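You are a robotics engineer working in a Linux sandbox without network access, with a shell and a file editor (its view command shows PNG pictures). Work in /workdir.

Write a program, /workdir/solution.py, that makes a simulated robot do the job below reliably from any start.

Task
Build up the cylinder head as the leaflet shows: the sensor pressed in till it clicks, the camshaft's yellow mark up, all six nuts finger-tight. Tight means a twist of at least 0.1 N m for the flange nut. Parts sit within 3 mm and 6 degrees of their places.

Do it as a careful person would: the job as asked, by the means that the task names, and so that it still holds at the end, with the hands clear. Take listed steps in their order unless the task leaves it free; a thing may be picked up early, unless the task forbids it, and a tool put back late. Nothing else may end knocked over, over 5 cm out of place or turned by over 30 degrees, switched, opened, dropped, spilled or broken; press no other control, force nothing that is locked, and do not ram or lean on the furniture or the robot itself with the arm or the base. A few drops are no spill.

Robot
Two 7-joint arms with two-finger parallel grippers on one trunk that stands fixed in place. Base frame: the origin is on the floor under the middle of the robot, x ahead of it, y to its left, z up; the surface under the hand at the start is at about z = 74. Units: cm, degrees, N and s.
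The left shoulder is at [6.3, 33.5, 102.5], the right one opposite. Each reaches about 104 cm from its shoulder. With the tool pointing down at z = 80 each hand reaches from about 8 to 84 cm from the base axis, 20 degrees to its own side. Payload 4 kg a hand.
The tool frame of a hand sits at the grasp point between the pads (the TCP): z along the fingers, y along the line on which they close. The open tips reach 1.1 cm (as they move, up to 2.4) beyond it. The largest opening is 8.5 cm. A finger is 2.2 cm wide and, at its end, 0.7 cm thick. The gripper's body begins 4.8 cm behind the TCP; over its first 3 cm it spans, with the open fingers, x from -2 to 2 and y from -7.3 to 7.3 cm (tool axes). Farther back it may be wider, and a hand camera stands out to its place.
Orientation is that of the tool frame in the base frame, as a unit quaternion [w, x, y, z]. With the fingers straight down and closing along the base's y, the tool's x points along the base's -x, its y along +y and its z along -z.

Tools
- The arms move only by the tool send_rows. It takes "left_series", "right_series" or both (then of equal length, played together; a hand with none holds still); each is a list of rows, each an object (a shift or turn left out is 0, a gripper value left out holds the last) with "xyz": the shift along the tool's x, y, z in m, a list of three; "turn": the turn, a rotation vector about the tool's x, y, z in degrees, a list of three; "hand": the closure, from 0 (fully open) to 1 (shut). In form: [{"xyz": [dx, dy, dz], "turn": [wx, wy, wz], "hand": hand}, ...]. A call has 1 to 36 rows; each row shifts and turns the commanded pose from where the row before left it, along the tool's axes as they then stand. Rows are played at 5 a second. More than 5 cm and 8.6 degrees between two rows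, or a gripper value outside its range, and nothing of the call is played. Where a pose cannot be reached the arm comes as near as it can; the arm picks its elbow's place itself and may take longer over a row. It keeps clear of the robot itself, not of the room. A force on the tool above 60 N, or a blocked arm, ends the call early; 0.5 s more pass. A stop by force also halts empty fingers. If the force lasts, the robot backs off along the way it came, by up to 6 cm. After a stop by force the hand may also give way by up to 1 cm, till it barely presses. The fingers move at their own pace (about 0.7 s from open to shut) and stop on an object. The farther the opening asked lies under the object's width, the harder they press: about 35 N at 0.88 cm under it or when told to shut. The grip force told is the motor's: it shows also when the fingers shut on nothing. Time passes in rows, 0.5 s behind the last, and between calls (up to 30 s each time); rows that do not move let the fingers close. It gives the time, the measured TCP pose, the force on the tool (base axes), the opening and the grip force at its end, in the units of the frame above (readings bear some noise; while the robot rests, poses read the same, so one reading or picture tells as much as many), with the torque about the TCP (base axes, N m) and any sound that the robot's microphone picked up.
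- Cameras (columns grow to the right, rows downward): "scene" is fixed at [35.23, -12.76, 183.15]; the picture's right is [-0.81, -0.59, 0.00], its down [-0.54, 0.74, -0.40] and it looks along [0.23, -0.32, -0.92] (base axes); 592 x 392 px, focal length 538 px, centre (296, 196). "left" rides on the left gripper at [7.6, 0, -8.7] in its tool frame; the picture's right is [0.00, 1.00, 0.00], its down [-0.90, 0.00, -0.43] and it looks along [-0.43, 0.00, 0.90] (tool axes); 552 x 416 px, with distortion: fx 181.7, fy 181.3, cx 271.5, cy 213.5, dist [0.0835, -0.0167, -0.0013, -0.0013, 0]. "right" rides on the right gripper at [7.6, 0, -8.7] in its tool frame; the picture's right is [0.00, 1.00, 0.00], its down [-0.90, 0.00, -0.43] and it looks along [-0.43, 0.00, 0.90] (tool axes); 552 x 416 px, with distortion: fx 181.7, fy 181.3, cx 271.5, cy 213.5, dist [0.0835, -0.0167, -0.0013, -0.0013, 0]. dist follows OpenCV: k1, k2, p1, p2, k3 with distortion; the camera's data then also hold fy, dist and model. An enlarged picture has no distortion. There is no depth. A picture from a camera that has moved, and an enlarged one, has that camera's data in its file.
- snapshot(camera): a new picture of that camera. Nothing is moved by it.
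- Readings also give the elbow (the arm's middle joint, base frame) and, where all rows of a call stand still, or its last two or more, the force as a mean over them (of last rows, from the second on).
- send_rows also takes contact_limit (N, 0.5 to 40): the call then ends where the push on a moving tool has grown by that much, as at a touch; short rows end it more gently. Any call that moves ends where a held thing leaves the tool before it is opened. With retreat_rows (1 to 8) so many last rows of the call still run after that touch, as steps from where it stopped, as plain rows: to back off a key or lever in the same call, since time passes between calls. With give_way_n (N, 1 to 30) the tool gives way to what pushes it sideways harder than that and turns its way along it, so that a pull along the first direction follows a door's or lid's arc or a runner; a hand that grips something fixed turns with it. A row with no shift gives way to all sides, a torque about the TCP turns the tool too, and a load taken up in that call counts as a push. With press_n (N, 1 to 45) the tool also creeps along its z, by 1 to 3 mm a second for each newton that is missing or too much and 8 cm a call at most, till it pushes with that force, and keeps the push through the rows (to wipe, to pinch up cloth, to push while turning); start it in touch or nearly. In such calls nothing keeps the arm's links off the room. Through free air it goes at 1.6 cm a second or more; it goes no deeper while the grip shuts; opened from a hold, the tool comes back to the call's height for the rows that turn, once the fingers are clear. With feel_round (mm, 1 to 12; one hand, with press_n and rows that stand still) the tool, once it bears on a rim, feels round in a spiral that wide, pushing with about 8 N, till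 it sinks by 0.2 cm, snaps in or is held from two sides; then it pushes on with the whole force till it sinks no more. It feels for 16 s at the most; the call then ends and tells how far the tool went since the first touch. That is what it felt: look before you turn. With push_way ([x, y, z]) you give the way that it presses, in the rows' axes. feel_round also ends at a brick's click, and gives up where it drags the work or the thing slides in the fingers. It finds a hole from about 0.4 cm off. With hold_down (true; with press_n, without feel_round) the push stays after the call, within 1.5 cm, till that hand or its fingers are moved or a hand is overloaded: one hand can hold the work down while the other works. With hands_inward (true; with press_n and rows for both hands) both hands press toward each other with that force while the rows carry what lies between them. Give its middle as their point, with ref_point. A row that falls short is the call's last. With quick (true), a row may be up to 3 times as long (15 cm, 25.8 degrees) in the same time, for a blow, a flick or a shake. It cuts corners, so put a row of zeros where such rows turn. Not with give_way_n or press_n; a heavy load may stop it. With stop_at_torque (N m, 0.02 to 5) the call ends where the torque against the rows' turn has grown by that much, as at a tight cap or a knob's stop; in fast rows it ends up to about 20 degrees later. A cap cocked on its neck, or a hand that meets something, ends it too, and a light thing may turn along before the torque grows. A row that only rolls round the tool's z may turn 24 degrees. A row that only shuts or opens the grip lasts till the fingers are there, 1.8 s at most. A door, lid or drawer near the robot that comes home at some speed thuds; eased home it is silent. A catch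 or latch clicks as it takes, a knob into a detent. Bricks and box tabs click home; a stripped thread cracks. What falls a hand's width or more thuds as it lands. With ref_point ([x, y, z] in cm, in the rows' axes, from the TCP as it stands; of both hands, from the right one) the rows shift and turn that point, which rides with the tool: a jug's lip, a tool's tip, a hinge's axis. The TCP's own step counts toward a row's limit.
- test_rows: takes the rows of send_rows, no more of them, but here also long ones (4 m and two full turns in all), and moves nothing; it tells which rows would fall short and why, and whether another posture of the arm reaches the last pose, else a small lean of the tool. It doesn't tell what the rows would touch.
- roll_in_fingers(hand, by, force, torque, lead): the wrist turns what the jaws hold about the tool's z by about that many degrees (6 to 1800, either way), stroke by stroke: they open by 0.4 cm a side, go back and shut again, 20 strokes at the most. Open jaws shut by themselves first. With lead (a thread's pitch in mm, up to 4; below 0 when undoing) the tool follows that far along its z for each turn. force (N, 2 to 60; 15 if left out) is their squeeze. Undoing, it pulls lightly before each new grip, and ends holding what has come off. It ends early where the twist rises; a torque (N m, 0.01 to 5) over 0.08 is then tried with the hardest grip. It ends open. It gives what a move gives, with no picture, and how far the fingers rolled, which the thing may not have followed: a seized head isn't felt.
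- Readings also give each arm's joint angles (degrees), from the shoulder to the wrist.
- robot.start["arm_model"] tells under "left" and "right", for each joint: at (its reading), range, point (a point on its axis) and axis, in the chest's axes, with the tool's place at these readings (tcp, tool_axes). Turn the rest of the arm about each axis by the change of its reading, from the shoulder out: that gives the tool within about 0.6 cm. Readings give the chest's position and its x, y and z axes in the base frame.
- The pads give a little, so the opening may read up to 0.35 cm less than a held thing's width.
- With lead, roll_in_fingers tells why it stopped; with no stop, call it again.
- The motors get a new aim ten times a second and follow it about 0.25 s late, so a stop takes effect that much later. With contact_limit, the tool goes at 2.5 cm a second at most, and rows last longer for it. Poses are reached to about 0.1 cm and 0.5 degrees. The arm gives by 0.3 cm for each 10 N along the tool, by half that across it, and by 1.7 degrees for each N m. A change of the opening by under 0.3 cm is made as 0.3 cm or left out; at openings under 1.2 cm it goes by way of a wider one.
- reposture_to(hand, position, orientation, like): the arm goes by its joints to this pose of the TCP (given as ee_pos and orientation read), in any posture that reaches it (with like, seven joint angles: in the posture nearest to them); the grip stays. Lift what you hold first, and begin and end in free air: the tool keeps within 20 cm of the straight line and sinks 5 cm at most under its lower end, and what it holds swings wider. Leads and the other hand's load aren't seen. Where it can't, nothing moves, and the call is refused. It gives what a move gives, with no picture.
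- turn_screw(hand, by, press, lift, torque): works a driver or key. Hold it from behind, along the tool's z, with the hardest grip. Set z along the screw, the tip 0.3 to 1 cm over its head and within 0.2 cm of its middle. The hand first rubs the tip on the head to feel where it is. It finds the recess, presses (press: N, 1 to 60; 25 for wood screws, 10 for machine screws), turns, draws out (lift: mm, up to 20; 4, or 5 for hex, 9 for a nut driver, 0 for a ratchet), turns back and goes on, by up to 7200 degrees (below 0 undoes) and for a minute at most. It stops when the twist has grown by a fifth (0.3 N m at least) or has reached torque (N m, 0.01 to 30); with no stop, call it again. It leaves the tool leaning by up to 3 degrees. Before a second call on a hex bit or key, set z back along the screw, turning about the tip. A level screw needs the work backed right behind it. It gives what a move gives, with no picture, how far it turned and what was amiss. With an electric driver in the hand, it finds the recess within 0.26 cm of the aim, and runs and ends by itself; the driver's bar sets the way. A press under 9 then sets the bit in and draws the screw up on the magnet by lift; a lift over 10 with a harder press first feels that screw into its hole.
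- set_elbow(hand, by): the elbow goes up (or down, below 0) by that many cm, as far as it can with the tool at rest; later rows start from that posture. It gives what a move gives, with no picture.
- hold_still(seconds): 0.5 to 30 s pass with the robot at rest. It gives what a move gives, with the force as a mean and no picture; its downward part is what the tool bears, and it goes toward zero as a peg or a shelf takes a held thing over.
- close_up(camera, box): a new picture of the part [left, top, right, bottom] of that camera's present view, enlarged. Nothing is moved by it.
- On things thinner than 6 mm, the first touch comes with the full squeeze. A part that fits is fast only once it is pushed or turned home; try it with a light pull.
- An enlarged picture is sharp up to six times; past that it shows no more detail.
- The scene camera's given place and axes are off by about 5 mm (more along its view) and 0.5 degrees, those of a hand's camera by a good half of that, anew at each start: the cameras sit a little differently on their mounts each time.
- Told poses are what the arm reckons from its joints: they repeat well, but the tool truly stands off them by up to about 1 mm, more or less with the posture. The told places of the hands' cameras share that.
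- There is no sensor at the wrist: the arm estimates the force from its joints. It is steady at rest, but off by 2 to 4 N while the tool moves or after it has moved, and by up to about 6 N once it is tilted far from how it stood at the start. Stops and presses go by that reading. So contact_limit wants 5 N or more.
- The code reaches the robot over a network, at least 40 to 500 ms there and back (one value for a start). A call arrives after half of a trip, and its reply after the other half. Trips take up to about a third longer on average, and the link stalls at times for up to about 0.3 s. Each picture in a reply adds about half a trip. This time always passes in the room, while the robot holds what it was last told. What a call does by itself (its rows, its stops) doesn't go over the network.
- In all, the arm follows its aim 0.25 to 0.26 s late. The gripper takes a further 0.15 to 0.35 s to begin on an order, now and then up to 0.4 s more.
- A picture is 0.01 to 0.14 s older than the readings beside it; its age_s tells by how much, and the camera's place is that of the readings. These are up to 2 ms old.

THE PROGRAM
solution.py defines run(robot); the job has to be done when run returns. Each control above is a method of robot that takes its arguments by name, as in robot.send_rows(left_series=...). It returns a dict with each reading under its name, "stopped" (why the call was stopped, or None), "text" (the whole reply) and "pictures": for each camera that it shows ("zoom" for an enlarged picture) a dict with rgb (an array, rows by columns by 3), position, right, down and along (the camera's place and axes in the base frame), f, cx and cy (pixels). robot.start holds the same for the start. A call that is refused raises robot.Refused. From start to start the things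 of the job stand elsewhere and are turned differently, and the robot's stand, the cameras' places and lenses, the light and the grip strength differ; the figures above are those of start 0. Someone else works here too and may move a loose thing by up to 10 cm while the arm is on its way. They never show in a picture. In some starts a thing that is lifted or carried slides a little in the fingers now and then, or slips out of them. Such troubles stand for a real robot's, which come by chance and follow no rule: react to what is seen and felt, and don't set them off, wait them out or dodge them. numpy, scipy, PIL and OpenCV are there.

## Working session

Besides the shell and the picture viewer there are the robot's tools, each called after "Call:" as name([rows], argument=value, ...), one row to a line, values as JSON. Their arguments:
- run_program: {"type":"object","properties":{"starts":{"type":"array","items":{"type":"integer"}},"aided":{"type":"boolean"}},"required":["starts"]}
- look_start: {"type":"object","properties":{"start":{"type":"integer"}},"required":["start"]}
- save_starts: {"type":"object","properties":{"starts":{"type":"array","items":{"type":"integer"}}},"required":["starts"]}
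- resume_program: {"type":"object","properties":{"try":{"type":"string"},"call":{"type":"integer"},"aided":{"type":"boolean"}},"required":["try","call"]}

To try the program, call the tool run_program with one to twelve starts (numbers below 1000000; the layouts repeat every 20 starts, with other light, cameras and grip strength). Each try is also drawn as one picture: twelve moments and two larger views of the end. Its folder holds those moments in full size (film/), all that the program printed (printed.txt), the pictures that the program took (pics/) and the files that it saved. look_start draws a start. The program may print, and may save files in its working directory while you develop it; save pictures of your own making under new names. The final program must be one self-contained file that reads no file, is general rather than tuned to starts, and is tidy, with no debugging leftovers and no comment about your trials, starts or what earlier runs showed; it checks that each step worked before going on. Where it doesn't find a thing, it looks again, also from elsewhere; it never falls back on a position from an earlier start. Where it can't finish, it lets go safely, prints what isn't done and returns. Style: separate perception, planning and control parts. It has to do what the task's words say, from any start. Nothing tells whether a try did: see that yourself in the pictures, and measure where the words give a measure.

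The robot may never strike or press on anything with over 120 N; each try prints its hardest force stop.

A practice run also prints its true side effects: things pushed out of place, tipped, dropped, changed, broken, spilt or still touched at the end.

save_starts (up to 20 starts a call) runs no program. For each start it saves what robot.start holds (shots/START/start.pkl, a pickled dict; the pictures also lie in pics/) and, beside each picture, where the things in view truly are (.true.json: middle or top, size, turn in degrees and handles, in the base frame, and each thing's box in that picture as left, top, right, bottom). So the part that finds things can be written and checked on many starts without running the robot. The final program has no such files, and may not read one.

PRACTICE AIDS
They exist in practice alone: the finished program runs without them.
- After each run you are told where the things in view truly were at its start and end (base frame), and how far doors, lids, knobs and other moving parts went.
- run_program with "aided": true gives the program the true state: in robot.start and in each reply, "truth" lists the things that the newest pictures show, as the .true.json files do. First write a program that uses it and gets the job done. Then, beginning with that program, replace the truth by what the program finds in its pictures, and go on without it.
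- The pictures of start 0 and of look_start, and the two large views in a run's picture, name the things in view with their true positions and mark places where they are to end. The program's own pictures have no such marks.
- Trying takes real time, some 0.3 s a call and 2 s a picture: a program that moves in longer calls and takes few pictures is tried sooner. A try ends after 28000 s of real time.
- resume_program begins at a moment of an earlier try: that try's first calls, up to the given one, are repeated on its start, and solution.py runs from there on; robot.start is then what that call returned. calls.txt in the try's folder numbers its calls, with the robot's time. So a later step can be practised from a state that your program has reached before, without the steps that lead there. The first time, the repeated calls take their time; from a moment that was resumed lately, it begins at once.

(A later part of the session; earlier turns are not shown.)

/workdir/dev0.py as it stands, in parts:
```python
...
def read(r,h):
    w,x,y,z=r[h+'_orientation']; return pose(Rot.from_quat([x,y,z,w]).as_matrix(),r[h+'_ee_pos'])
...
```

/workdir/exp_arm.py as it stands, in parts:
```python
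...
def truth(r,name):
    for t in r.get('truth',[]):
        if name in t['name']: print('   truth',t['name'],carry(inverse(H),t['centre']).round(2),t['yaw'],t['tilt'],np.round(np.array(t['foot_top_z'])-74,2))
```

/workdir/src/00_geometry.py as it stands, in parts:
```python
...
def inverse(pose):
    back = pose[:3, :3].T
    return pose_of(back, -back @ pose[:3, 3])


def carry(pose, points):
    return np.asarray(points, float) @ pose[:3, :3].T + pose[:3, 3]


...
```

```bash
cd /workdir && cat exp_arm.py && cat fitdev.py && ls runs runs/009* && head -80 runs/009*/printed.txt
```

```text
exec(open('/workdir/src/00_geometry.py').read())
def joints(h,T,sw=20):
    s=1 if h=='left' else -1; S=np.array([6.3,33.5*s,102.5]); z=T[:3,2]; W=T[:3,3]-31*z
    u=unit; d=min(np.linalg.norm(W-S),73.4); e=u(W-S); a,b=42.08,31.43
    x=(a*a-b*b+d*d)/2/d; side=u(np.cross([0,0,1],e)); up=np.cross(e,side); E=S+x*e+np.sqrt(a*a-x*x)*(up*np.cos(np.radians(sw))+s*side*np.sin(np.radians(sw)))
    U,F=u(E-S),u(W-E); ang=lambda p,q,n:angle_about(n,p,q)
    a2,a4,a6=u(np.cross([0,0,1],U)),u(np.cross(U,F)),u(np.cross(F,z))
    return [-s*heading(U),angle_between(U,Z),s*ang(a2,a4,U),ang(U,F,a4),s*ang(a4,a6,F),ang(F,z,a6),s*ang(-a6,T[:3,1],z)]
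class A:
    def __init__(s,robot,h,st): s.r=robot; s.h=h; s.st=st; s.aim=s.T
    @property
    def T(s):
        w,x,y,z=s.st['r'][s.h+'_orientation']; return pose_of(Rotation.from_quat([x,y,z,w]).as_matrix(),s.st['r'][s.h+'_ee_pos'])
    def say(s,tag):
        r=s.st['r']; h=s.h
        ex={k:v for k,v in r.items() if not k.startswith(('left_','right_','chest','left joints','right joints')) and k not in('text','t','pictures','stopped','truth')}
        print(tag,r['t'],'H',carry(inverse(H),s.T[:3,3]).round(2),'e',step_between(s.aim,s.T).round(2),'F',r[h+'_ft_force'],'M',r[h+'_ft_torque'],'w',r[h+'_width'],r[h+'_gripper_force'],r['stopped'] or '',ex or '')
    def call(s,name,tag=None,**kw):
        r=getattr(s.r,name)(**kw); s.st['r']=r
        if tag: s.say(tag)
        return r
    def go(s,B,step=4.,trn=8.,tag=None,hand=None,**kw):
        A_=s.aim; d=B[:3,3]-A_[:3,3]; w=step_between(A_,B)[3:]
        n=int(max(1,np.ceil(np.linalg.norm(d)/step),np.ceil(np.linalg.norm(w)/trn))); rs=[];R=A_[:3,:3]
        for i in range(n):
            rs.append({'xyz':(R.T@d/n/100).tolist(),'turn':(w/n).tolist()}); R=R@nudge(np.r_[0,0,0,w/n])[:3,:3]
            if hand is not None: rs[-1]['hand']=hand
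        s.aim=B
        for i in range(0,n,36):
            r=s.call('send_rows',**{s.h+'_series':rs[i:i+36]},**kw)
            if r['stopped']: break
        if tag or r['stopped'] or gap_between(B,s.T)[0]>.4: s.say(tag or 'GO')
        if r['stopped']: s.aim=s.T
        return r
    def rep(s,T):
        x,y,z,w=Rotation.from_matrix(T[:3,:3]).as_quat()
        s.call('reposture_to',hand=s.h,position=T[:3,3].tolist(),orientation=[w,x,y,z],like=[float(v) for v in joints(s.h,T)]); s.aim=T
    def grip(s,w,tag=None): return s.call('send_rows',tag,**{s.h+'_series':[{'hand':float(np.clip(1-w/8.52,0,1))}]})
    def press(s,tag,n=1,**kw):
        r=s.call('send_rows',tag,**{s.h+'_series':[{}]*n},**kw); s.aim=s.T; return r
    def zoom(s,target,k):
        C=s.T@shift(7.66,0,-8.7)@turn(Y,-25.48)@turn(Z,90); q=carry(inverse(C),target); x,y=q[:2]/q[2]
        r2=x*x+y*y; f=1+0.0835*r2-0.0167*r2*r2; w,hh=276/k,208/k
        u=np.clip(271.5+181.7*x*f,w,552-w); v=np.clip(213.5+181.3*y*f,hh,416-hh)
        r=s.r.close_up(camera=s.h,box=[int(u-w),int(v-hh),int(u+w),int(v+hh)])
        return r
H=moved(turn(Z,-89.95),[65.99,1.565,74.0])
def hd(x,y,z,yaw): return H@pointing_down([x,y,z],yaw)
def up(T,z): return moved(T,[0,0,z])
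def truth(r,name):
    for t in r.get('truth',[]):
        if name in t['name']: print('   truth',t['name'],carry(inverse(H),t['centre']).round(2),t['yaw'],t['tilt'],np.round(np.array(t['foot_top_z'])-74,2))
"""dev-only parametric edge fitting"""
import json,glob,numpy as np,cv2
from scipy.spatial.transform import Rotation as Rot
from PIL import Image
def pose(R,p):
    T=np.eye(4); T[:3,:3]=R; T[:3,3]=p; return T
def twist(v): return pose(Rot.from_rotvec(v[3:],degrees=True).as_matrix(),v[:3])
def ap(T,P): return P@T[:3,:3].T+T[:3,3]
def load(run,n):
    f=glob.glob(f'runs/{run}*/pics/{n:03d}_*.json')[0]
    c=json.load(open(f)); R=np.array([c['right'],c['down'],c['along']]).T
    U,_,V=np.linalg.svd(R); 
    return dict(T=pose(U@V,c['position']),f=c['f'],c=np.array([c['cx'],c['cy']])-0.5,rgb=np.array(Image.open(f[:-5]+'.png').convert('RGB')),n=n)
def proj(v,T,P):
    q=(P-T[:3,3])@T[:3,:3]; return q[...,:2]/q[...,2:]*v['f']+v['c']
def seg(a,b,n=12,r=0):
    a,b=np.array(a,float),np.array(b,float); t=(np.arange(n)+.5)/n
    return np.c_[a+t[:,None]*(b-a),np.tile((b-a)/np.linalg.norm(b-a),(n,1)),np.full(n,r)]
def rod(a,b,r,n=8): return np.r_[seg(a,b,n,r),seg(a,b,n,-r)]
def circ(c,r,axis=2,n=24,a0=0,a1=360):
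    t=np.radians(a0+(a1-a0)*(np.arange(n)+.5)/n); u,v=np.eye(3)[(axis+1)%3],np.eye(3)[(axis+2)%3]
    return np.c_[np.array(c)+r*(np.cos(t)[:,None]*u+np.sin(t)[:,None]*v),-np.sin(t)[:,None]*u+np.cos(t)[:,None]*v,np.zeros(n)]
def poly(pts,n=8,close=True): return np.concatenate([seg(pts[i],pts[(i+1)%len(pts)],n) for i in range(len(pts)-(not close))])
def rect(x0,x1,y0,y1,z,n=12): return poly([(x0,y0,z),(x1,y0,z),(x1,y1,z),(x0,y1,z)],n)
def points(E,eye):
    P,T,R=E[:,:3],E[:,3:6],E[:,6:]
    s=np.cross(T,P-eye); s/=np.linalg.norm(s,axis=1,keepdims=True)+1e-9
    return P+R*s,T
def hidden(P,eye,boxes,cyls,eps=0.06):
    D=eye-P; L=np.linalg.norm(D,axis=1); D=D/L[:,None]; H=np.zeros(len(P),bool)
    with np.errstate(all='ignore'):
        for lo,hi in boxes:
            a=(np.array(lo)+.02-P)/D; b=(np.array(hi)-.02-P)/D
            t0=np.minimum(a,b).max(1); t1=np.maximum(a,b).min(1); H|=(t1>np.maximum(t0,eps))
        for c,r,z0,z1,ax in cyls:
            o=[(ax+1)%3,(ax+2)%3]; p=P[:,o]-c; d=D[:,o]; A=(d*d).sum(1); B=(p*d).sum(1); C=(p*p).sum(1)-(r-.03)**2
            s=np.sqrt(B*B-A*C); a=(z0+.02-P[:,ax])/D[:,ax]; b=(z1-.02-P[:,ax])/D[:,ax]
            t0=np.maximum((-B-s)/A,np.minimum(a,b)); t1=np.minimum((-B+s)/A,np.maximum(a,b)); H|=(t1>np.maximum(t0,eps))
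    return H
def search(img,uv,nrm,R):
    k=np.arange(-R-2,R+3); tn=nrm[:,::-1]*[1,-1]
    pr=0
    for s in(-1.2,0,1.2):
        m=(uv[:,None]+k[None,:,None]*nrm[:,None]+s*tn[:,None]).astype(np.float32)
        pr=pr+cv2.remap(img,m,None,cv2.INTER_LINEAR,borderMode=cv2.BORDER_REPLICATE)/3
    g=np.linalg.norm(pr[:,2:]-pr[:,:-2],axis=2)/2
    mid=g[:,1:-1]; pk=(mid>=g[:,:-2])&(mid>g[:,2:]); kk=k[2:-2]
    sc=np.where(pk,np.sqrt(mid)*np.exp(-.5*(kk/(R*.7))**2),0); j=sc.argmax(1); i=np.arange(len(uv))
    a,b,c=g[i,j],g[i,j+1],g[i,j+2]; off=kk[j]+.5*(a-c)/np.minimum(a-2*b+c,-1e-6)
    return off,np.where(sc.max(1)>0,b,0)
def fit(model,p0,free,views,radii=(12,8,6,4,3,3,2,2),prior={},minG=0.12,verbose=True):
    """model(p,view)->(E,boxes,cyls,Tcam in model frame)"""
    p=dict(p0)
    for v in views: v['img']=cv2.GaussianBlur(np.sqrt(v['rgb'].astype(np.float32)),(0,0),0.7)
    for R in radii:
        obs=[]
        for v in views:
            E,bx,cy,C=model(p,v); P,T=points(E,C[:3,3]); uv=proj(v,C,P); t=proj(v,C,P+.01*T)-uv; tl=np.linalg.norm(t,axis=1)
            ok=~hidden(P,C[:3,3],bx,cy)&(uv[:,0]>5)&(uv[:,1]>5)&(uv[:,0]<v['rgb'].shape[1]-5)&(uv[:,1]<v['rgb'].shape[0]-5)&(tl>.2*np.median(tl))
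            n=(t/(tl[:,None]+1e-12))[:,::-1]*[1,-1]; idx=np.where(ok)[0]
            off,g=search(v['img'],uv[idx],n[idx],R); k=g>minG; idx=idx[k]
            obs.append((idx,uv[idx]+off[k,None]*n[idx],n[idx],np.minimum(g[k]/.5,1))); v['uv']=uv[ok]; v['m']=obs[-1][1]
        def res(p):
            o=[]
            for v,(idx,m,n,w) in zip(views,obs):
                E,_,_,C=model(p,v); P,_=points(E[idx],C[:3,3]); o.append(((proj(v,C,P)-m)*n).sum(1))
            return np.concatenate(o)
        w0=np.concatenate([o[3] for o in obs]); r=res(p)
        J=np.array([(res({**p,k:p[k]+1e-4})-r)/1e-4 for k in free]).T
        sg=np.array([prior.get(k,1.0) for k in free]); d0=np.array([p[k]-p0[k] for k in free]); d=np.zeros(len(free))
        for it in range(8):
            rr=r+J@d; w=w0/(1+(rr/(R*.25))**2)**2
            H=J.T@(J*w[:,None])+np.diag(1/sg**2); d=np.linalg.solve(H,-J.T@(w*r)-d0/sg**2)
        for k,x in zip(free,d): p[k]+=x
        if verbose: print(R,len(r),'med',np.median(abs(r+J@d)).round(3))
    return p,dict(zip(free,np.sqrt(np.diag(np.linalg.inv(H)))))
def draw(v,model,p,s=2,crop=None):
    E,bx,cy,C=model(p,v); P,T=points(E,C[:3,3]); uv=proj(v,C,P)[~hidden(P,C[:3,3],bx,cy)]
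    im=cv2.resize((255*(v['rgb']/255.)**.7).astype(np.uint8),None,fx=s,fy=s,interpolation=cv2.INTER_CUBIC)
    for u in uv[np.abs(uv).max(1)<3000]: cv2.circle(im,tuple((((u+.5)*s-.5)*16).astype(int)),16,(0,255,0),-1,cv2.LINE_AA,4)
    if crop:
        c=((uv.min(0)+uv.max(0))/2*s).astype(int); im=np.pad(im,((crop,crop),(crop,crop),(0,0)))[c[1]:c[1]+2*crop,c[0]:c[0]+2*crop]
    return im
runs:
002_start0
003_start3
004_start3
005_start3
006_start3
007_start3
008_start3
009_start3

runs/009_start3:
calls.txt
film
film.png
pics
printed.txt
solution.py
table 23.3 H [-40.42  -7.94   2.39] e [ 0.01  0.02 -1.39  0.   -0.11  0.11] F [0.6, -0.2, 2.1] M [-0.1, 0.01, 0.05] w 0.0 28.4 stopped in row 19 (left hand): the force on the tool changed by as much as was asked; the commanded pose now lies on the row's line, as far along as the tool got {'stopped in row 19 (left hand)': "the force on the tool changed by as much as was asked; the commanded pose now lies on the row's line, as far along as the tool got"}
at 28.8 H [-31.28   8.54   4.38] e [ 0.   -0.05  0.02  0.   -0.    0.23] F [1.1, -0.3, 2.3] M [-0.14, 0.09, -0.05] w 2.99 0.1  
grip 30.0 H [-31.31   8.52   4.34] e [-0.02 -0.08  0.06  0.   -0.11 -0.34] F [0.8, 0.2, 1.3] M [-0.19, 0.01, -0.03] w 1.2 34.5  
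lift 31.6 H [-31.26   8.48  22.47] e [-0.06 -0.03 -0.07  0.   -0.11 -0.34] F [1.6, 0.7, 0.0] M [-0.19, 0.23, 0.02] w 1.2 35.0  
insert 42.3 H [-6.96 -2.17  9.63] e [ 0.04 -0.03 -0.63  0.    0.   -0.11] F [0.1, 0.1, 1.4] M [-0.31, -0.16, -0.06] w 1.2 34.7 stopped in row 27 (left hand): the force on the tool changed by as much as was asked; the commanded pose now lies on the row's line, as far along as the tool got {'stopped in row 27 (left hand)': "the force on the tool changed by as much as was asked; the commanded pose now lies on the row's line, as far along as the tool got"}
feel 50.4 H [-6.97 -2.3   9.63] e [-0.01  0.13  0.    1.7   0.41 -0.32] F [1.4, 0.0, 1.6] M [-0.19, -0.03, -0.14] w 1.2 34.8 stopped in row 1 (left hand): it sank and bears again, or is held from two sides; the commanded pose is now the measured one {'the left tool went since the first touch': [-0.11, 0.0, 0.03], 'stopped in row 1 (left hand)': 'it sank and bears again, or is held from two sides; the commanded pose is now the measured one'}
open 51.4 H [-6.98 -2.3   9.61] e [-0.01  0.    0.02  0.    0.    0.  ] F [0.8, 0.6, 0.8] M [-0.13, -0.11, -0.13] w 2.16 0.0  
   truth lash adjuster [-6.94 -2.18  6.8 ] 2.0 0 [5.  8.6]
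   truth lash adjuster [-12.23   9.22   0.6 ] 91.0 90 [-0.1  1.3]
   truth lash adjuster [-17.73   0.93   0.6 ] 179.0 90 [-0.1  1.3]
   truth lash adjuster [-13.42  17.22   1.8 ] 33.0 0 [0.  3.6]
push 56.9 H [-7.04 -2.16 10.96] e [-0.04 -0.04 -1.36 -0.24 -0.08  0.21] F [0.2, -0.4, 1.6] M [-0.11, -0.19, 0.09] w 0.0 28.1 stopped in row 11 (left hand): the force on the tool changed by as much as was asked; the commanded pose now lies on the row's line, as far along as the tool got {'stopped in row 11 (left hand)': "the force on the tool changed by as much as was asked; the commanded pose now lies on the row's line, as far along as the tool got"}
   truth lash adjuster [-6.94 -2.18  6.8 ] 2.0 0 [5.  8.6]
   truth lash adjuster [-12.23   9.22   0.6 ] 91.0 90 [-0.1  1.3]
   truth lash adjuster [-17.73   0.93   0.6 ] 179.0 90 [-0.1  1.3]
   truth lash adjuster [-13.42  17.22   1.8 ] 33.0 0 [0.  3.6]
[-15.  45. -28. 103.  32.  39.  12.]
at 64.3 H [-29.16 -13.87   2.69] e [-0.02  0.14  0.06 -0.26 -0.02 -0.1 ] F [1.2, 0.2, 1.2] M [-0.12, 0.07, -0.08] w 2.99 0.1  
grip 65.7 H [-29.16 -13.89   2.71] e [-0.03  0.16  0.04 -0.26 -0.02 -0.1 ] F [1.1, 0.1, 1.2] M [-0.13, 0.04, -0.08] w 1.4 35.5  
lift 67.3 H [-29.22 -13.97  20.75] e [-0.13  0.17  0.   -0.06  0.15 -0.21] F [-0.5, 0.7, 1.0] M [-0.1, -0.17, -0.09] w 1.4 34.6  
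place 76.9 H [-6.91 -0.05 10.91] e [-0.05  0.09 -0.86  0.11  0.11 -0.29] F [0.9, 1.1, 1.2] M [-0.19, -0.05, 0.0] w 1.4 34.6 stopped in row 27 (left hand): the force on the tool changed by as much as was asked; the commanded pose now lies on the row's line, as far along as the tool got {'stopped in row 27 (left hand)': "the force on the tool changed by as much as was asked; the commanded pose now lies on the row's line, as far along as the tool got"}
   truth roller follower [-22.62  15.93   0.9 ] -144.0 0 [0.  1.7]
   truth roller follower [-17.04  -7.88   0.9 ] 91.0 0 [0.  1.7]
   truth roller follower [-6.93  0.02  9.1 ] -90.0 0 [8.2 9.9]
   truth roller follower [-1.22 14.01  0.9 ] -66.0 0 [0.  1.7]
open 78.4 H [-6.92 -0.06 10.91] e [-0.01 -0.01  0.   -0.    0.    0.11] F [0.7, 1.2, 0.5] M [-0.19, -0.07, 0.01] w 2.21 0.0  
   truth roller follower [-22.62  15.93   0.9 ] -144.0 0 [0.  1.7]
   truth roller follower [-17.04  -7.88   0.9 ] 91.0 0 [0.  1.7]
   truth roller follower [-6.94 -0.08  9.1 ] -90.0 0 [8.2 9.9]
   truth roller follower [-1.22 14.01  0.9 ] -66.0 0 [0.  1.7]
```

View /workdir/start0/pics/000_scene.png

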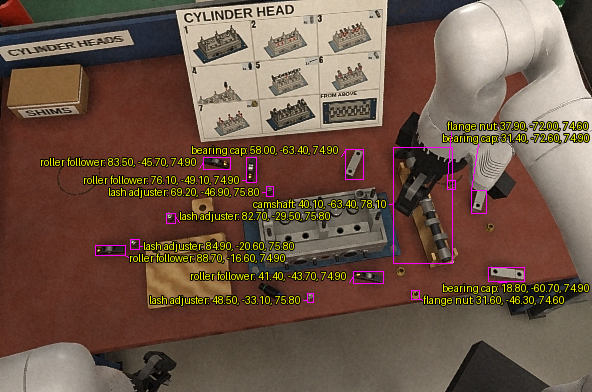

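```bash
cd /workdir && cat mont.py tr.py fitparts.py fithead2.py && ls runs/009*/pics runs/006*/pics shots/3 shots/3/pics v && cat solution.py
```

```text
import sys
from PIL import Image, ImageDraw
def mont(files,out,cols=3,scale=1.0,label=True):
    ims=[Image.open(f).convert('RGB') if isinstance(f,str) else Image.fromarray(f) for f in files]
    w=int(max(i.width for i in ims)*scale); h=int(max(i.height for i in ims)*scale)
    rows=(len(ims)+cols-1)//cols
    W=Image.new('RGB',(w*cols,h*rows))
    for k,im in enumerate(ims):
        im=im.resize((int(im.width*scale),int(im.height*scale)),Image.LANCZOS)
        if label and isinstance(files[k],str): ImageDraw.Draw(im).text((3,3),files[k].split('/')[-1][:-4],fill=(255,255,0))
        W.paste(im,((k%cols)*w,(k//cols)*h))
    W.save(out)
if __name__=='__main__':
    mont(sys.argv[4:],sys.argv[1],int(sys.argv[2]),float(sys.argv[3]))
import json,glob,pickle
def truth(s):
    out={}
    for c in ('scene','left','right'):
        try: d=json.load(open(f'shots/{s}/pics/000_{c}.true.json'))
        except Exception as e: continue
        for t in d['things']:
            out[(t['name'],tuple(t.get('centre',t.get('top',[0]))))]=t
    return list(out.values())
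if __name__=='__main__':
    from collections import Counter
    for s in range(20):
        T=truth(s)
        d=pickle.load(open(f'shots/{s}/start.pkl','rb'))
        print(s,dict(Counter(t['name'] for t in T)))
        print('   L',d['left_ee_pos'],'R',d['right_ee_pos'],'cam',d['pictures']['scene']['position'],d['pictures']['scene']['f'], d['chest position'])
from fitdev import *
from mont import mont
import sys
eR=np.array([-0.015,-0.072,-0.407,-0.026,0.172,0.167])
def mk(shape,e):
    def model(p,v):
        g=type('P',(),p); E,bx,cy=shape(g)
        H=twist(np.array([g.x,g.y,g.z,0,0,g.yaw]))@twist(np.array([0,0,0,p.get('roll',0),p.get('pitch',0),0]))
        C=np.linalg.inv(H)@v['T']@twist(e); C[:3,3]+=[p.get(f"g{v['g']}_{i}",0) for i in range(3)]
        return np.concatenate(E),bx,cy,C
    return model
def nut(g):
    hx=lambda z:[(g.af/3**.5*np.cos(a),g.af/3**.5*np.sin(a),z) for a in np.radians(np.arange(6)*60)]
    E=[circ((0,0,0),g.fr),circ((0,0,g.ft),g.fr,n=40),poly(hx(g.h)),circ((0,0,g.h),g.cr),circ((0,0,g.h-g.cd),g.hr),poly(hx(g.fb))]+[seg(a,b) for a,b in zip(hx(g.fb),hx(g.h))]
    return E,[],[((0,0),g.fr,0,g.ft,2),((0,0),g.af/2,0,g.h-g.cd,2)]
def cap(g):
    E=[rect(-g.w,g.w,-g.l,g.l,g.h),rect(-g.w,g.w,-g.l,g.l,0)]+[circ((0,s*g.hy,g.h),g.hr) for s in(-1,1)]+[seg((a*g.w,b*g.l,0),(a*g.w,b*g.l,g.h)) for a in(-1,1) for b in(-1,1)]+[circ((s*g.w,0,0),g.sad,0,16,10,170) for s in(-1,1)]
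    return E,[((-g.w,-g.l,0),(g.w,g.l,g.h))],[]
def lathe(secs,ax):
    E=[];cy=[]
    u=np.eye(3)[ax]
    for a,b,r in secs: E+=[rod(u*a,u*b,r),circ(u*a,r,ax),circ(u*b,r,ax)]; cy+=[((0,0),r,a,b,ax)]
    return E,[],cy
def sensor(g):
    E,b,c=lathe([(-g.n,0,g.nr),(0,g.b,g.br),(g.b,g.c,g.cr)],0); return E+[circ((-g.o1,0,0),g.nr,0),circ((-g.o2,0,0),g.nr,0),circ((-g.n2,0,0),g.nr2,0)],b,c
def adjuster(g):
    E,b,c=lathe([(g.a0,g.b,g.br),(g.b,g.t,g.tr)],2); return E+[circ((0,0,g.o1),g.br),circ((0,0,g.o2),g.br),circ((0,0,g.h),g.hr)],b,c
def cams(g):
    E,b,c=lathe([(g.s0,g.s1,g.sr),(-10.5-g.jw,-10.5+g.jw,g.jr),(10.5-g.jw,10.5+g.jw,g.jr),(-g.c0,g.c0,g.jr),(g.c1,g.c2,g.cr),(-g.c2,-g.c1,g.cr),(g.k0,g.k1,g.kr)]+[(x-g.lw,x+g.lw,g.lr) for x in(-7,-3.5,3.5,7)],0)
    E+=[rod((x+1,0,0),(x+2.5,0,0),g.sr) for x in(-10.5,-7,3.5,7)]
    E+=[rect(g.m0,g.m1,-g.mw,g.mw,g.mz1),rect(g.m0,g.m1,-g.mw,g.mw,g.mz0)]+[seg((x,y,g.mz0),(x,y,g.mz1)) for x in(g.m0,g.m1) for y in(-g.mw,g.mw)]
    return E,[((g.m0,-g.mw,g.mz0),(g.m1,g.mw,g.mz1))],c
def go(shape,p0,groups,e=eR,fixed=(),pose=('x','y','z','yaw'),radii=(14,10,8,6,4,3,3,2,2)):
    V=[]
    for gi,ns in enumerate(groups):
        for n in ns: v=load('006',n); v['g']=gi; V.append(v)
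        for i in range(3): p0[f'g{gi}_{i}']=0
    G=[k for k in p0 if k[0]=='g' and '_' in k]; m=mk(shape,e)
    p,s=fit(m,p0,list(pose)+G,V,(25,20,14,10),prior={k:.05 for k in G},verbose=False)
    p,s=fit(m,p,[k for k in p if k not in fixed],V,radii,prior={k:(.01 if k in G else .1) for k in p if k not in('yaw','roll','pitch')},verbose=False)
    print(shape.__name__,{k:round(float(x),3) for k,x in p.items() if k not in G})
    return [draw(v,m,p,1) for v in V]
if __name__=='__main__':
    I=[]
    I+=go(nut,dict(x=54.1,y=-31.7,z=74,yaw=-160,af=1.3,fr=.85,ft=.13,fb=.22,h=1.1,cr=.47,cd=.05,hr=.41),[[5],[8],[12]])[:2]
    I+=go(cap,dict(x=61.6,y=-33.5,z=74,yaw=-141,w=.9,l=3.3,h=1.8,hy=2.4,hr=.45,sad=1.22),[[16],[19],[23]])[2:]
    I+=go(sensor,dict(x=54.95,y=1.0,z=74.9,yaw=-46,n=1.85,n2=2.0,nr2=.55,nr=.68,b=2.6,br=.9,c=3.6,cr=.65,o1=.5,o2=.75),[[62],[66]])
    I+=go(cams,dict(x=69.8,y=-22.1,z=78.1,yaw=-180,roll=0,s0=-14.2,s1=11.9,sr=1.0,jw=1.1,jr=1.2,c0=1.0,c1=1.15,c2=1.35,cr=1.55,k0=-14.6,k1=-14.2,kr=3.2,lw=.6,lr=1.35,m0=-14.7,m1=-14.1,mw=.4,mz0=1.6,mz1=3.3),[[27,28,29],[43,44,45],[50,51,52],[57]],pose=('x','y','z','yaw','roll'))[4:8]
    mont(I,'v/a.png',3)
from fitdev import *
from mont import mont
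import fithead,pickle
ns=sorted(int(f.split('/')[-1][:3]) for f in glob.glob('runs/005*/pics/*zoom.png'))
V=[load('005',n) for n in ns]
for i,v in enumerate(V): v['g']=i//3
p0=dict(fithead.p0); p0.update(b1=3.5,b2=7,by=2.2,vy=2.2,sx=10.5,sy=2.4,tw=.9,tl=3.27,rx=12.35,ry=6.0,px=15.4,pxl=15.9,py=7.2,rl=9.4,r0=-3.2,r1=-1.2,ox=8.7,oy=4.55,oR=.92,br=.62,bz=7.0,cr=.73,rw=.6,sz=14.15,e2=0,sad=1.21,tz=11.2,retz=7.85,deck=6.25,st=.38)
for g in range(9):
    for i in range(3): p0[f'g{g}_{i}']=0
    for i in range(3,6): p0[f'g{g}_{i}']=0
cache={}
def model(p,v):
    key=tuple(x for k,x in p.items() if k[0]!='g')
    if key not in cache:
        if len(cache)>5: cache.clear()
        q=dict(p); q['br']=p['cr']
        E,bx,cy,C=fithead.model(q,v)
        E=np.concatenate([E]+[circ((x,-p['by'],p['bz']),p['br']) for x in (-p['b2'],-p['b1'],p['b1'],p['b2'])])
        cache[key]=(E,bx,cy)
    H=twist(np.array([p['x'],p['y'],p['z'],0,0,p['yaw']]))
    C=np.linalg.inv(H)@v['T']@twist(np.array([p['e%d'%i] for i in range(6)]))
    D=twist(np.array([p[f"g{v['g']}_{i}"] for i in range(6)])); C2=pose(D[:3,:3]@C[:3,:3],C[:3,3]+D[:3,3])
    return *cache[key],C2
G=[k for k in p0 if k[0]=='g']; pr={k:(.03 if int(k[-1])<3 else .05) for k in G}
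base=['x','y','yaw','z']+['e%d'%i for i in range(6)]
p,s=fit(model,p0,base,V,(10,6,4))
p,s=fit(model,p,[k for k in p if k not in('z','sx')],V,(4,3,3,2,2,2),prior=pr)
print({k:round(float(x),3) for k,x in p.items() if k[0]!='g'})
for g in range(9): print(g,[round(float(p[f'g{g}_{i}']),3) for i in range(6)])
pickle.dump(p,open('head_p.pkl','wb'))
runs/006_start3/pics:
000_left.json
000_left.png
000_right.json
000_right.png
000_scene.json
000_scene.png
005_zoom.json
005_zoom.png
008_zoom.json
008_zoom.png
012_zoom.json
012_zoom.png
016_zoom.json
016_zoom.png
019_zoom.json
019_zoom.png
023_zoom.json
023_zoom.png
026_zoom.json
026_zoom.png
027_zoom.json
027_zoom.png
028_zoom.json
028_zoom.png
029_zoom.json
029_zoom.png
034_zoom.json
034_zoom.png
035_zoom.json
035_zoom.png
036_zoom.json
036_zoom.png
037_zoom.json
037_zoom.png
042_zoom.json
042_zoom.png
043_zoom.json
043_zoom.png
044_zoom.json
044_zoom.png
045_zoom.json
045_zoom.png
049_zoom.json
049_zoom.png
050_zoom.json
050_zoom.png
051_zoom.json
051_zoom.png
052_zoom.json
052_zoom.png
057_zoom.json
057_zoom.png
062_zoom.json
062_zoom.png
066_zoom.json
066_zoom.png
071_zoom.json
071_zoom.png
074_zoom.json
074_zoom.png
078_zoom.json
078_zoom.png
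081_zoom.json
081_zoom.png
086_zoom.json
086_zoom.png
090_zoom.json
090_zoom.png
095_zoom.json
095_zoom.png
098_zoom.json
098_zoom.png
102_zoom.json
102_zoom.png
105_zoom.json
105_zoom.png

runs/009_start3/pics:
000_left.json
000_left.png
000_right.json
000_right.png
000_scene.json
000_scene.png
012_zoom.json
012_zoom.png
017_zoom.json
017_zoom.png
021_zoom.json
021_zoom.png
024_zoom.json
024_zoom.png
029_zoom.json
029_zoom.png
035_zoom.json
035_zoom.png
040_zoom.json
040_zoom.png
044_zoom.json
044_zoom.png
048_zoom.json
048_zoom.png
051_zoom.json
051_zoom.png
054_zoom.json
054_zoom.png
058_zoom.json
058_zoom.png

shots/3:
pics
start.pkl

shots/3/pics:
000_left.json
000_left.png
000_left.true.json
000_right.json
000_right.png
000_right.true.json
000_scene.json
000_scene.png
000_scene.true.json

v:
a.png
b.png
c.png
m0.png
m12.png
m16.png
m4.png
m8.png
exec(open('/workdir/exp_arm.py').read())
def run(robot):
    st={'r':robot.start}; L=A(robot,'left',st); R=A(robot,'right',st)
    R.rep(pointing_down([35,-45,105],0))
    # table height by touch
    P=pointing_down([58,42,80],0); L.rep(up(P,15)); L.grip(0); L.go(up(P,-2.5)); L.go(up(P,-5),step=.08,contact_limit=5,tag='table'); L.go(up(P,10))
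    # adjuster
    G=pointing_down([74.5,32.8,74+2.0+2.4],0)
    L.grip(3); L.go(up(G,6)); L.zoom([74.5,32.8,76],4); L.go(G,step=1.5,tag='at'); L.grip(0,'grip'); L.go(up(G,18),tag='lift')
    L.zoom(carry(L.T,[0,0,2.5]),5)
    S=hd(-7,-2.2,7.2+2.0+2.4,0)
    L.go(up(S,10)); L.go(up(S,1.5),step=2); L.zoom(carry(L.T,[0,0,4]),4)
    L.go(up(S,-2.6),step=.15,contact_limit=6,tag='insert'); L.zoom(carry(L.T,[0,0,2]),4)
    L.press('feel',press_n=10,feel_round=3); 
    L.grip(2.2,'open'); L.go(up(L.aim,4)); truth(L.zoom(carry(H,[-7,-2.2,8]),4),'adj')
    L.grip(0); L.go(up(S,-.2)); L.go(up(S,-2),step=.08,contact_limit=6,tag='push'); L.go(up(S,10)); truth(L.zoom(carry(H,[-7,-2.2,8]),4),'adj')
    # follower at (52.2,30.8) yaw -134 : long axis = local y ; ball at -y
    F=moved(turn(Z,-134),[52.2,30.8,74]); 
    g=pointing_down([0,0,.35+2.4],90)
    G=F@g; print(np.round(joints('left',G)))
    L.grip(3); L.go(up(G,18)); L.go(up(G,5)); L.zoom(F[:3,3],3); L.go(G,step=1.5,tag='at'); L.grip(0,'grip'); L.go(up(G,18),tag='lift'); L.zoom(carry(L.T,[0,0,2]),3)
    S=H@shift(-7,0,8.3)@g
    L.go(up(S,10)); L.go(up(S,1.5),step=2); L.zoom(carry(L.T,[0,0,3]),3)
    L.go(up(S,-1),step=.08,contact_limit=5,tag='place'); truth(L.zoom(carry(L.T,[0,0,2]),3),'foll')
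    L.grip(2.2,'open'); L.go(up(L.aim,6)); truth(L.zoom(carry(H,[-7,0,8]),4),'foll')
    L.go(up(S,12)); L.go(hd(-7,-12,17,90)@turn(Y,50)); L.zoom(carry(H,[-7,0,8]),5)
```

```bash
cd /workdir && python3 mont.py v/a.png 3 0.9 runs/009_start3/pics/0{12,17,21,24,29,35,40,44,48,51,54,58}_zoom.png
```

```text
(no output)
```

View /workdir/v/a.png

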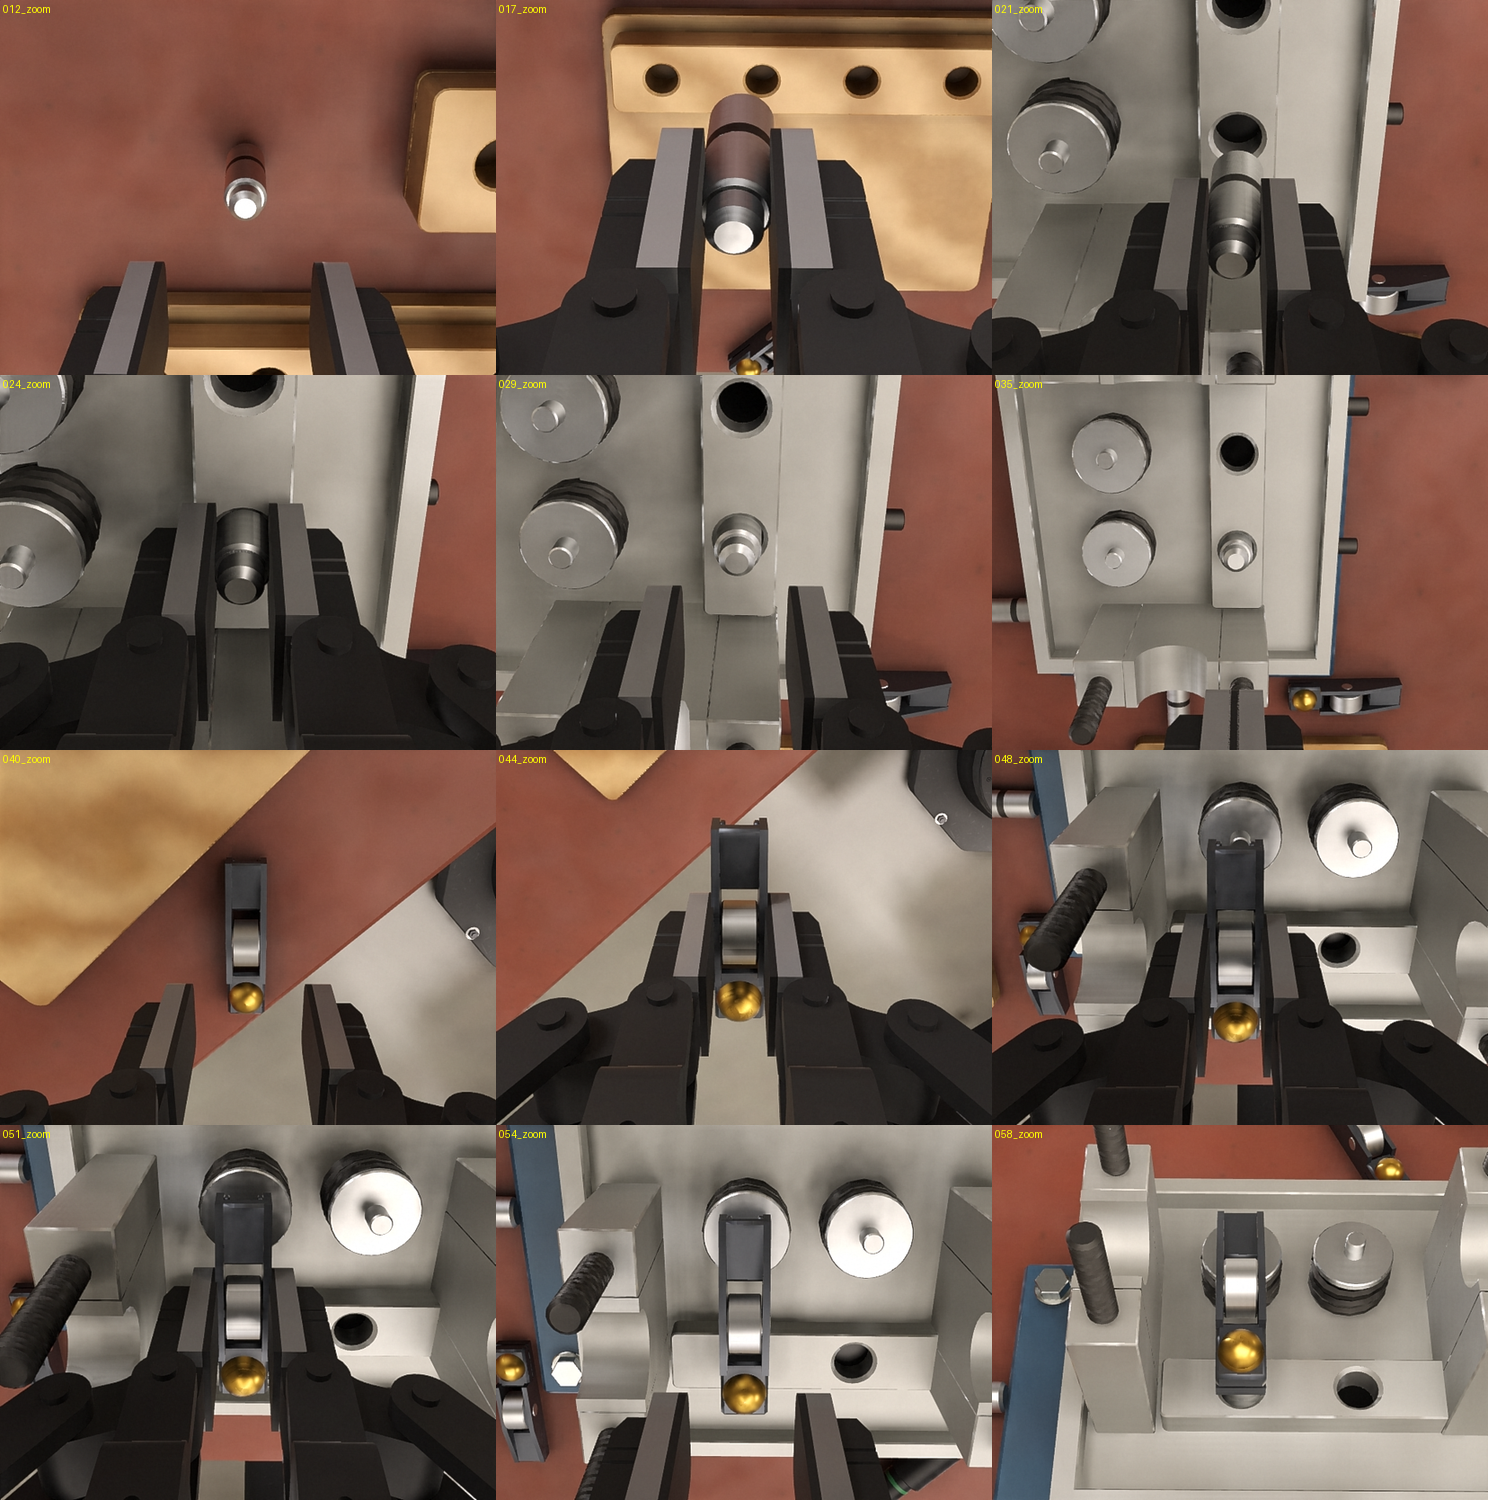

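```bash
cd /workdir && python3 -c "
exec(open('exp_arm.py').read())
import tr
for t in tr.truth(3): print(t['name'],t['centre'],carry(inverse(H),t['centre']).round(1),t['yaw'],t['tilt'],t['size'])
print(tr.truth(3)[0])
"; cat fp2.py; python3 fitparts.py; python3 fp2.py; python3 -c "
from PIL import Image
Image.open('shots/3/pics/000_scene.png').resize((1480,980),Image.BICUBIC).save('v/a.png')"
```

```text
lash adjuster [74.5, 32.8, 75.8] [-31.2   8.5   1.8] 91.0 0 [1.2, 1.2, 3.6]
roller follower [81.9, 24.2, 74.9] [-22.6  15.9   0.9] -144.0 0 [1.4, 5.9, 1.7]
lash adjuster [75.2, 13.8, 74.6] [-12.2   9.2   0.6] 91.0 90 [1.2, 1.2, 3.6]
roller follower [58.1, 18.6, 74.9] [-17.   -7.9   0.9] 91.0 0 [1.4, 5.9, 1.7]
lash adjuster [66.9, 19.3, 74.6] [-17.7   0.9   0.6] 179.0 90 [1.2, 1.2, 3.6]
roller follower [52.2, 30.8, 74.9] [-29.2 -13.8   0.9] -134.0 0 [1.4, 5.9, 1.7]
lash adjuster [83.2, 15.0, 75.8] [-13.4  17.2   1.8] 33.0 0 [1.2, 1.2, 3.6]
roller follower [80.0, 2.8, 74.9] [-1.2 14.   0.9] -66.0 0 [1.4, 5.9, 1.7]
camshaft [71.2, -22.1, 78.1] [23.7  5.2  4.1] -180.0 0 [26.5, 6.6, 6.6]
bearing cap [82.5, -4.5, 74.9] [ 6.1 16.5  0.9] 150.0 0 [1.8, 6.6, 1.8]
bearing cap [69.2, -39.1, 74.9] [40.7  3.2  0.9] -133.0 0 [1.8, 6.6, 1.8]
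bearing cap [61.6, -33.5, 74.9] [35.1 -4.4  0.9] -141.0 0 [1.8, 6.6, 1.8]
flange nut [72.7, -33.0, 74.6] [34.6  6.7  0.6] -131.0 0 [1.7, 1.7, 1.1]
flange nut [60.4, -50.9, 74.6] [52.5 -5.6  0.6] -72.0 0 [1.7, 1.7, 1.1]
flange nut [72.5, -28.4, 74.6] [30.   6.5  0.6] 113.0 0 [1.7, 1.7, 1.1]
flange nut [54.1, -31.7, 74.6] [ 33.3 -11.9   0.6] -160.0 0 [1.7, 1.7, 1.1]
{'name': 'lash adjuster', 'centre': [74.5, 32.8, 75.8], 'size': [1.2, 1.2, 3.6], 'yaw': 91.0, 'tilt': 0, 'foot_top_z': [74.0, 77.6], 'box': [497, 266, 517, 279]}
from fitparts import *
I=[]
I+=go(sensor,dict(x=54.8,y=1.0,z=74.92,yaw=-43,n=1.5,n2=1.63,nr2=.56,nr=.69,b=2.5,br=.9,c=3.5,cr=.64,o1=.5,o2=.72),[[62],[66]],fixed=('z',),radii=(8,6,4,3,3,2,2))
I+=go(cams,dict(x=70.03,y=-21.9,z=77.95,yaw=-179.7,roll=0,s0=-13.4,s1=12.03,sr=.95,jw=1.04,jr=1.2,c0=.97,c1=1.18,c2=1.39,cr=1.56,k0=-13.85,k1=-13.4,kr=3.15,lw=.53,lr=1.3,m0=-13.9,m1=-13.35,mw=.4,mz0=1.7,mz1=3.3),[[27,28,29],[43,44,45],[50,51,52],[57]],pose=('x','y','z','yaw','roll'))[5::4]
e=np.array([0,0,0,0,0,0.])
def foll(g):
    E=[];
    for s in(-1,1):
        E+=[poly([(s*g.w,-g.l,0),(s*g.w,g.l,0),(s*g.w,g.l,g.h1),(s*g.w,g.y1,g.h2),(s*g.w,g.y2,g.h2),(s*g.w,g.y2,g.h3),(s*g.w,-g.l,g.h3)]),circ((s*g.rw,0,g.rz),g.rr,0,16,20,160),circ((s*g.w,0,g.rz),g.pr,0,12)]
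        E+=[seg((s*g.wi,g.l,g.h1),(s*g.wi,g.y1,g.h2)),seg((s*g.wi,g.y1,g.h2),(s*g.wi,g.y2,g.h2))]
    E+=[seg((-g.w,s*g.l,z),(g.w,s*g.l,z)) for s,z in((1,0),(-1,0),(1,g.h1),(-1,g.h3))]+[rod((-g.rw,0,g.rz),(g.rw,0,g.rz),g.rr),circ((0,-g.by,g.h3),g.br)]
    return E,[((-g.w,-g.l,0),(g.w,g.l,g.h1))],[]
I+=go(foll,dict(x=52.2,y=30.8,z=74,yaw=-134,w=.7,wi=.52,l=2.95,h1=.7,h2=1.3,h3=.95,y1=1.0,y2=-1.3,rw=.45,rz=.9,rr=.8,pr=.25,by=2.2,br=.6),[[71],[74],[78]],e=e)[:2]
I+=go(adjuster,dict(x=74.5,y=32.8,z=74,yaw=0,a0=.1,b=2.9,br=.6,t=3.45,tr=.45,o1=1.15,o2=1.45,h=3.6,hr=.28),[[86],[90]],e=e,fixed=('yaw',),pose=('x','y','z'))[1:]
I+=go(adjuster,dict(x=66.9,y=17.5,z=74.6,yaw=90,pitch=90,a0=.1,b=2.9,br=.6,t=3.45,tr=.45,o1=1.15,o2=1.45,h=3.6,hr=.28),[[95]],e=e,fixed=('pitch','br'),pose=('x','y','yaw'))
mont(I,'v/a.png',4,.85)
nut {'x': 54.152, 'y': -31.748, 'z': 73.958, 'yaw': -160.383, 'af': 1.307, 'fr': 0.847, 'ft': 0.135, 'fb': 0.189, 'h': 1.057, 'cr': 0.411, 'cd': 0.0, 'hr': 0.411}
cap {'x': 61.665, 'y': -33.507, 'z': 74.049, 'yaw': -141.036, 'w': 0.899, 'l': 3.303, 'h': 1.747, 'hy': 2.396, 'hr': 0.441, 'sad': 1.167}
sensor {'x': 54.791, 'y': 1.016, 'z': 75.008, 'yaw': -43.0, 'n': 1.884, 'n2': 2.034, 'nr2': 0.565, 'nr': 0.696, 'b': 2.612, 'br': 0.942, 'c': 3.576, 'cr': 0.644, 'o1': 0.561, 'o2': 0.749}
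cams {'x': 70.032, 'y': -21.896, 'z': 77.951, 'yaw': -179.675, 'roll': 0.085, 's0': -14.2, 's1': 12.037, 'sr': 0.946, 'jw': 1.041, 'jr': 1.21, 'c0': 0.967, 'c1': 1.178, 'c2': 1.388, 'cr': 1.562, 'k0': -14.681, 'k1': -13.943, 'kr': 3.311, 'lw': 0.529, 'lr': 1.311, 'm0': -14.638, 'm1': -14.092, 'mw': 0.413, 'mz0': 1.6, 'mz1': 3.348}
sensor {'x': 54.746, 'y': 1.071, 'z': 75.196, 'yaw': -43.074, 'n': 1.431, 'n2': 1.602, 'nr2': 0.548, 'nr': 0.681, 'b': 2.444, 'br': 0.923, 'c': 3.508, 'cr': 0.634, 'o1': 0.554, 'o2': 0.762}
cams {'x': 70.058, 'y': -21.977, 'z': 78.214, 'yaw': -179.677, 'roll': -0.076, 's0': -13.4, 's1': 11.938, 'sr': 0.936, 'jw': 0.952, 'jr': 1.198, 'c0': 0.959, 'c1': 1.167, 'c2': 1.373, 'cr': 1.547, 'k0': -13.836, 'k1': -13.438, 'kr': 3.224, 'lw': 0.555, 'lr': 1.296, 'm0': -13.973, 'm1': -13.374, 'mw': 0.402, 'mz0': 1.751, 'mz1': 3.319}
foll {'x': 52.264, 'y': 30.674, 'z': 73.659, 'yaw': -134.165, 'w': 0.702, 'wi': 0.495, 'l': 2.909, 'h1': 0.785, 'h2': 1.366, 'h3': 0.881, 'y1': 0.875, 'y2': -1.321, 'rw': 0.461, 'rz': 0.885, 'rr': 0.842, 'pr': 0.307, 'by': 2.141, 'br': 0.585}
adjuster {'x': 74.705, 'y': 32.649, 'z': 73.594, 'yaw': 0.0, 'a0': 0.097, 'b': 2.897, 'br': 0.601, 't': 3.418, 'tr': 0.45, 'o1': 1.179, 'o2': 1.471, 'h': 3.59, 'hr': 0.292}
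adjuster {'x': 66.969, 'y': 17.444, 'z': 74.578, 'yaw': 89.024, 'pitch': 90.0, 'a0': 0.108, 'b': 2.894, 'br': 0.6, 't': 3.404, 'tr': 0.452, 'o1': 1.18, 'o2': 1.476, 'h': 3.588, 'hr': 0.089}
```

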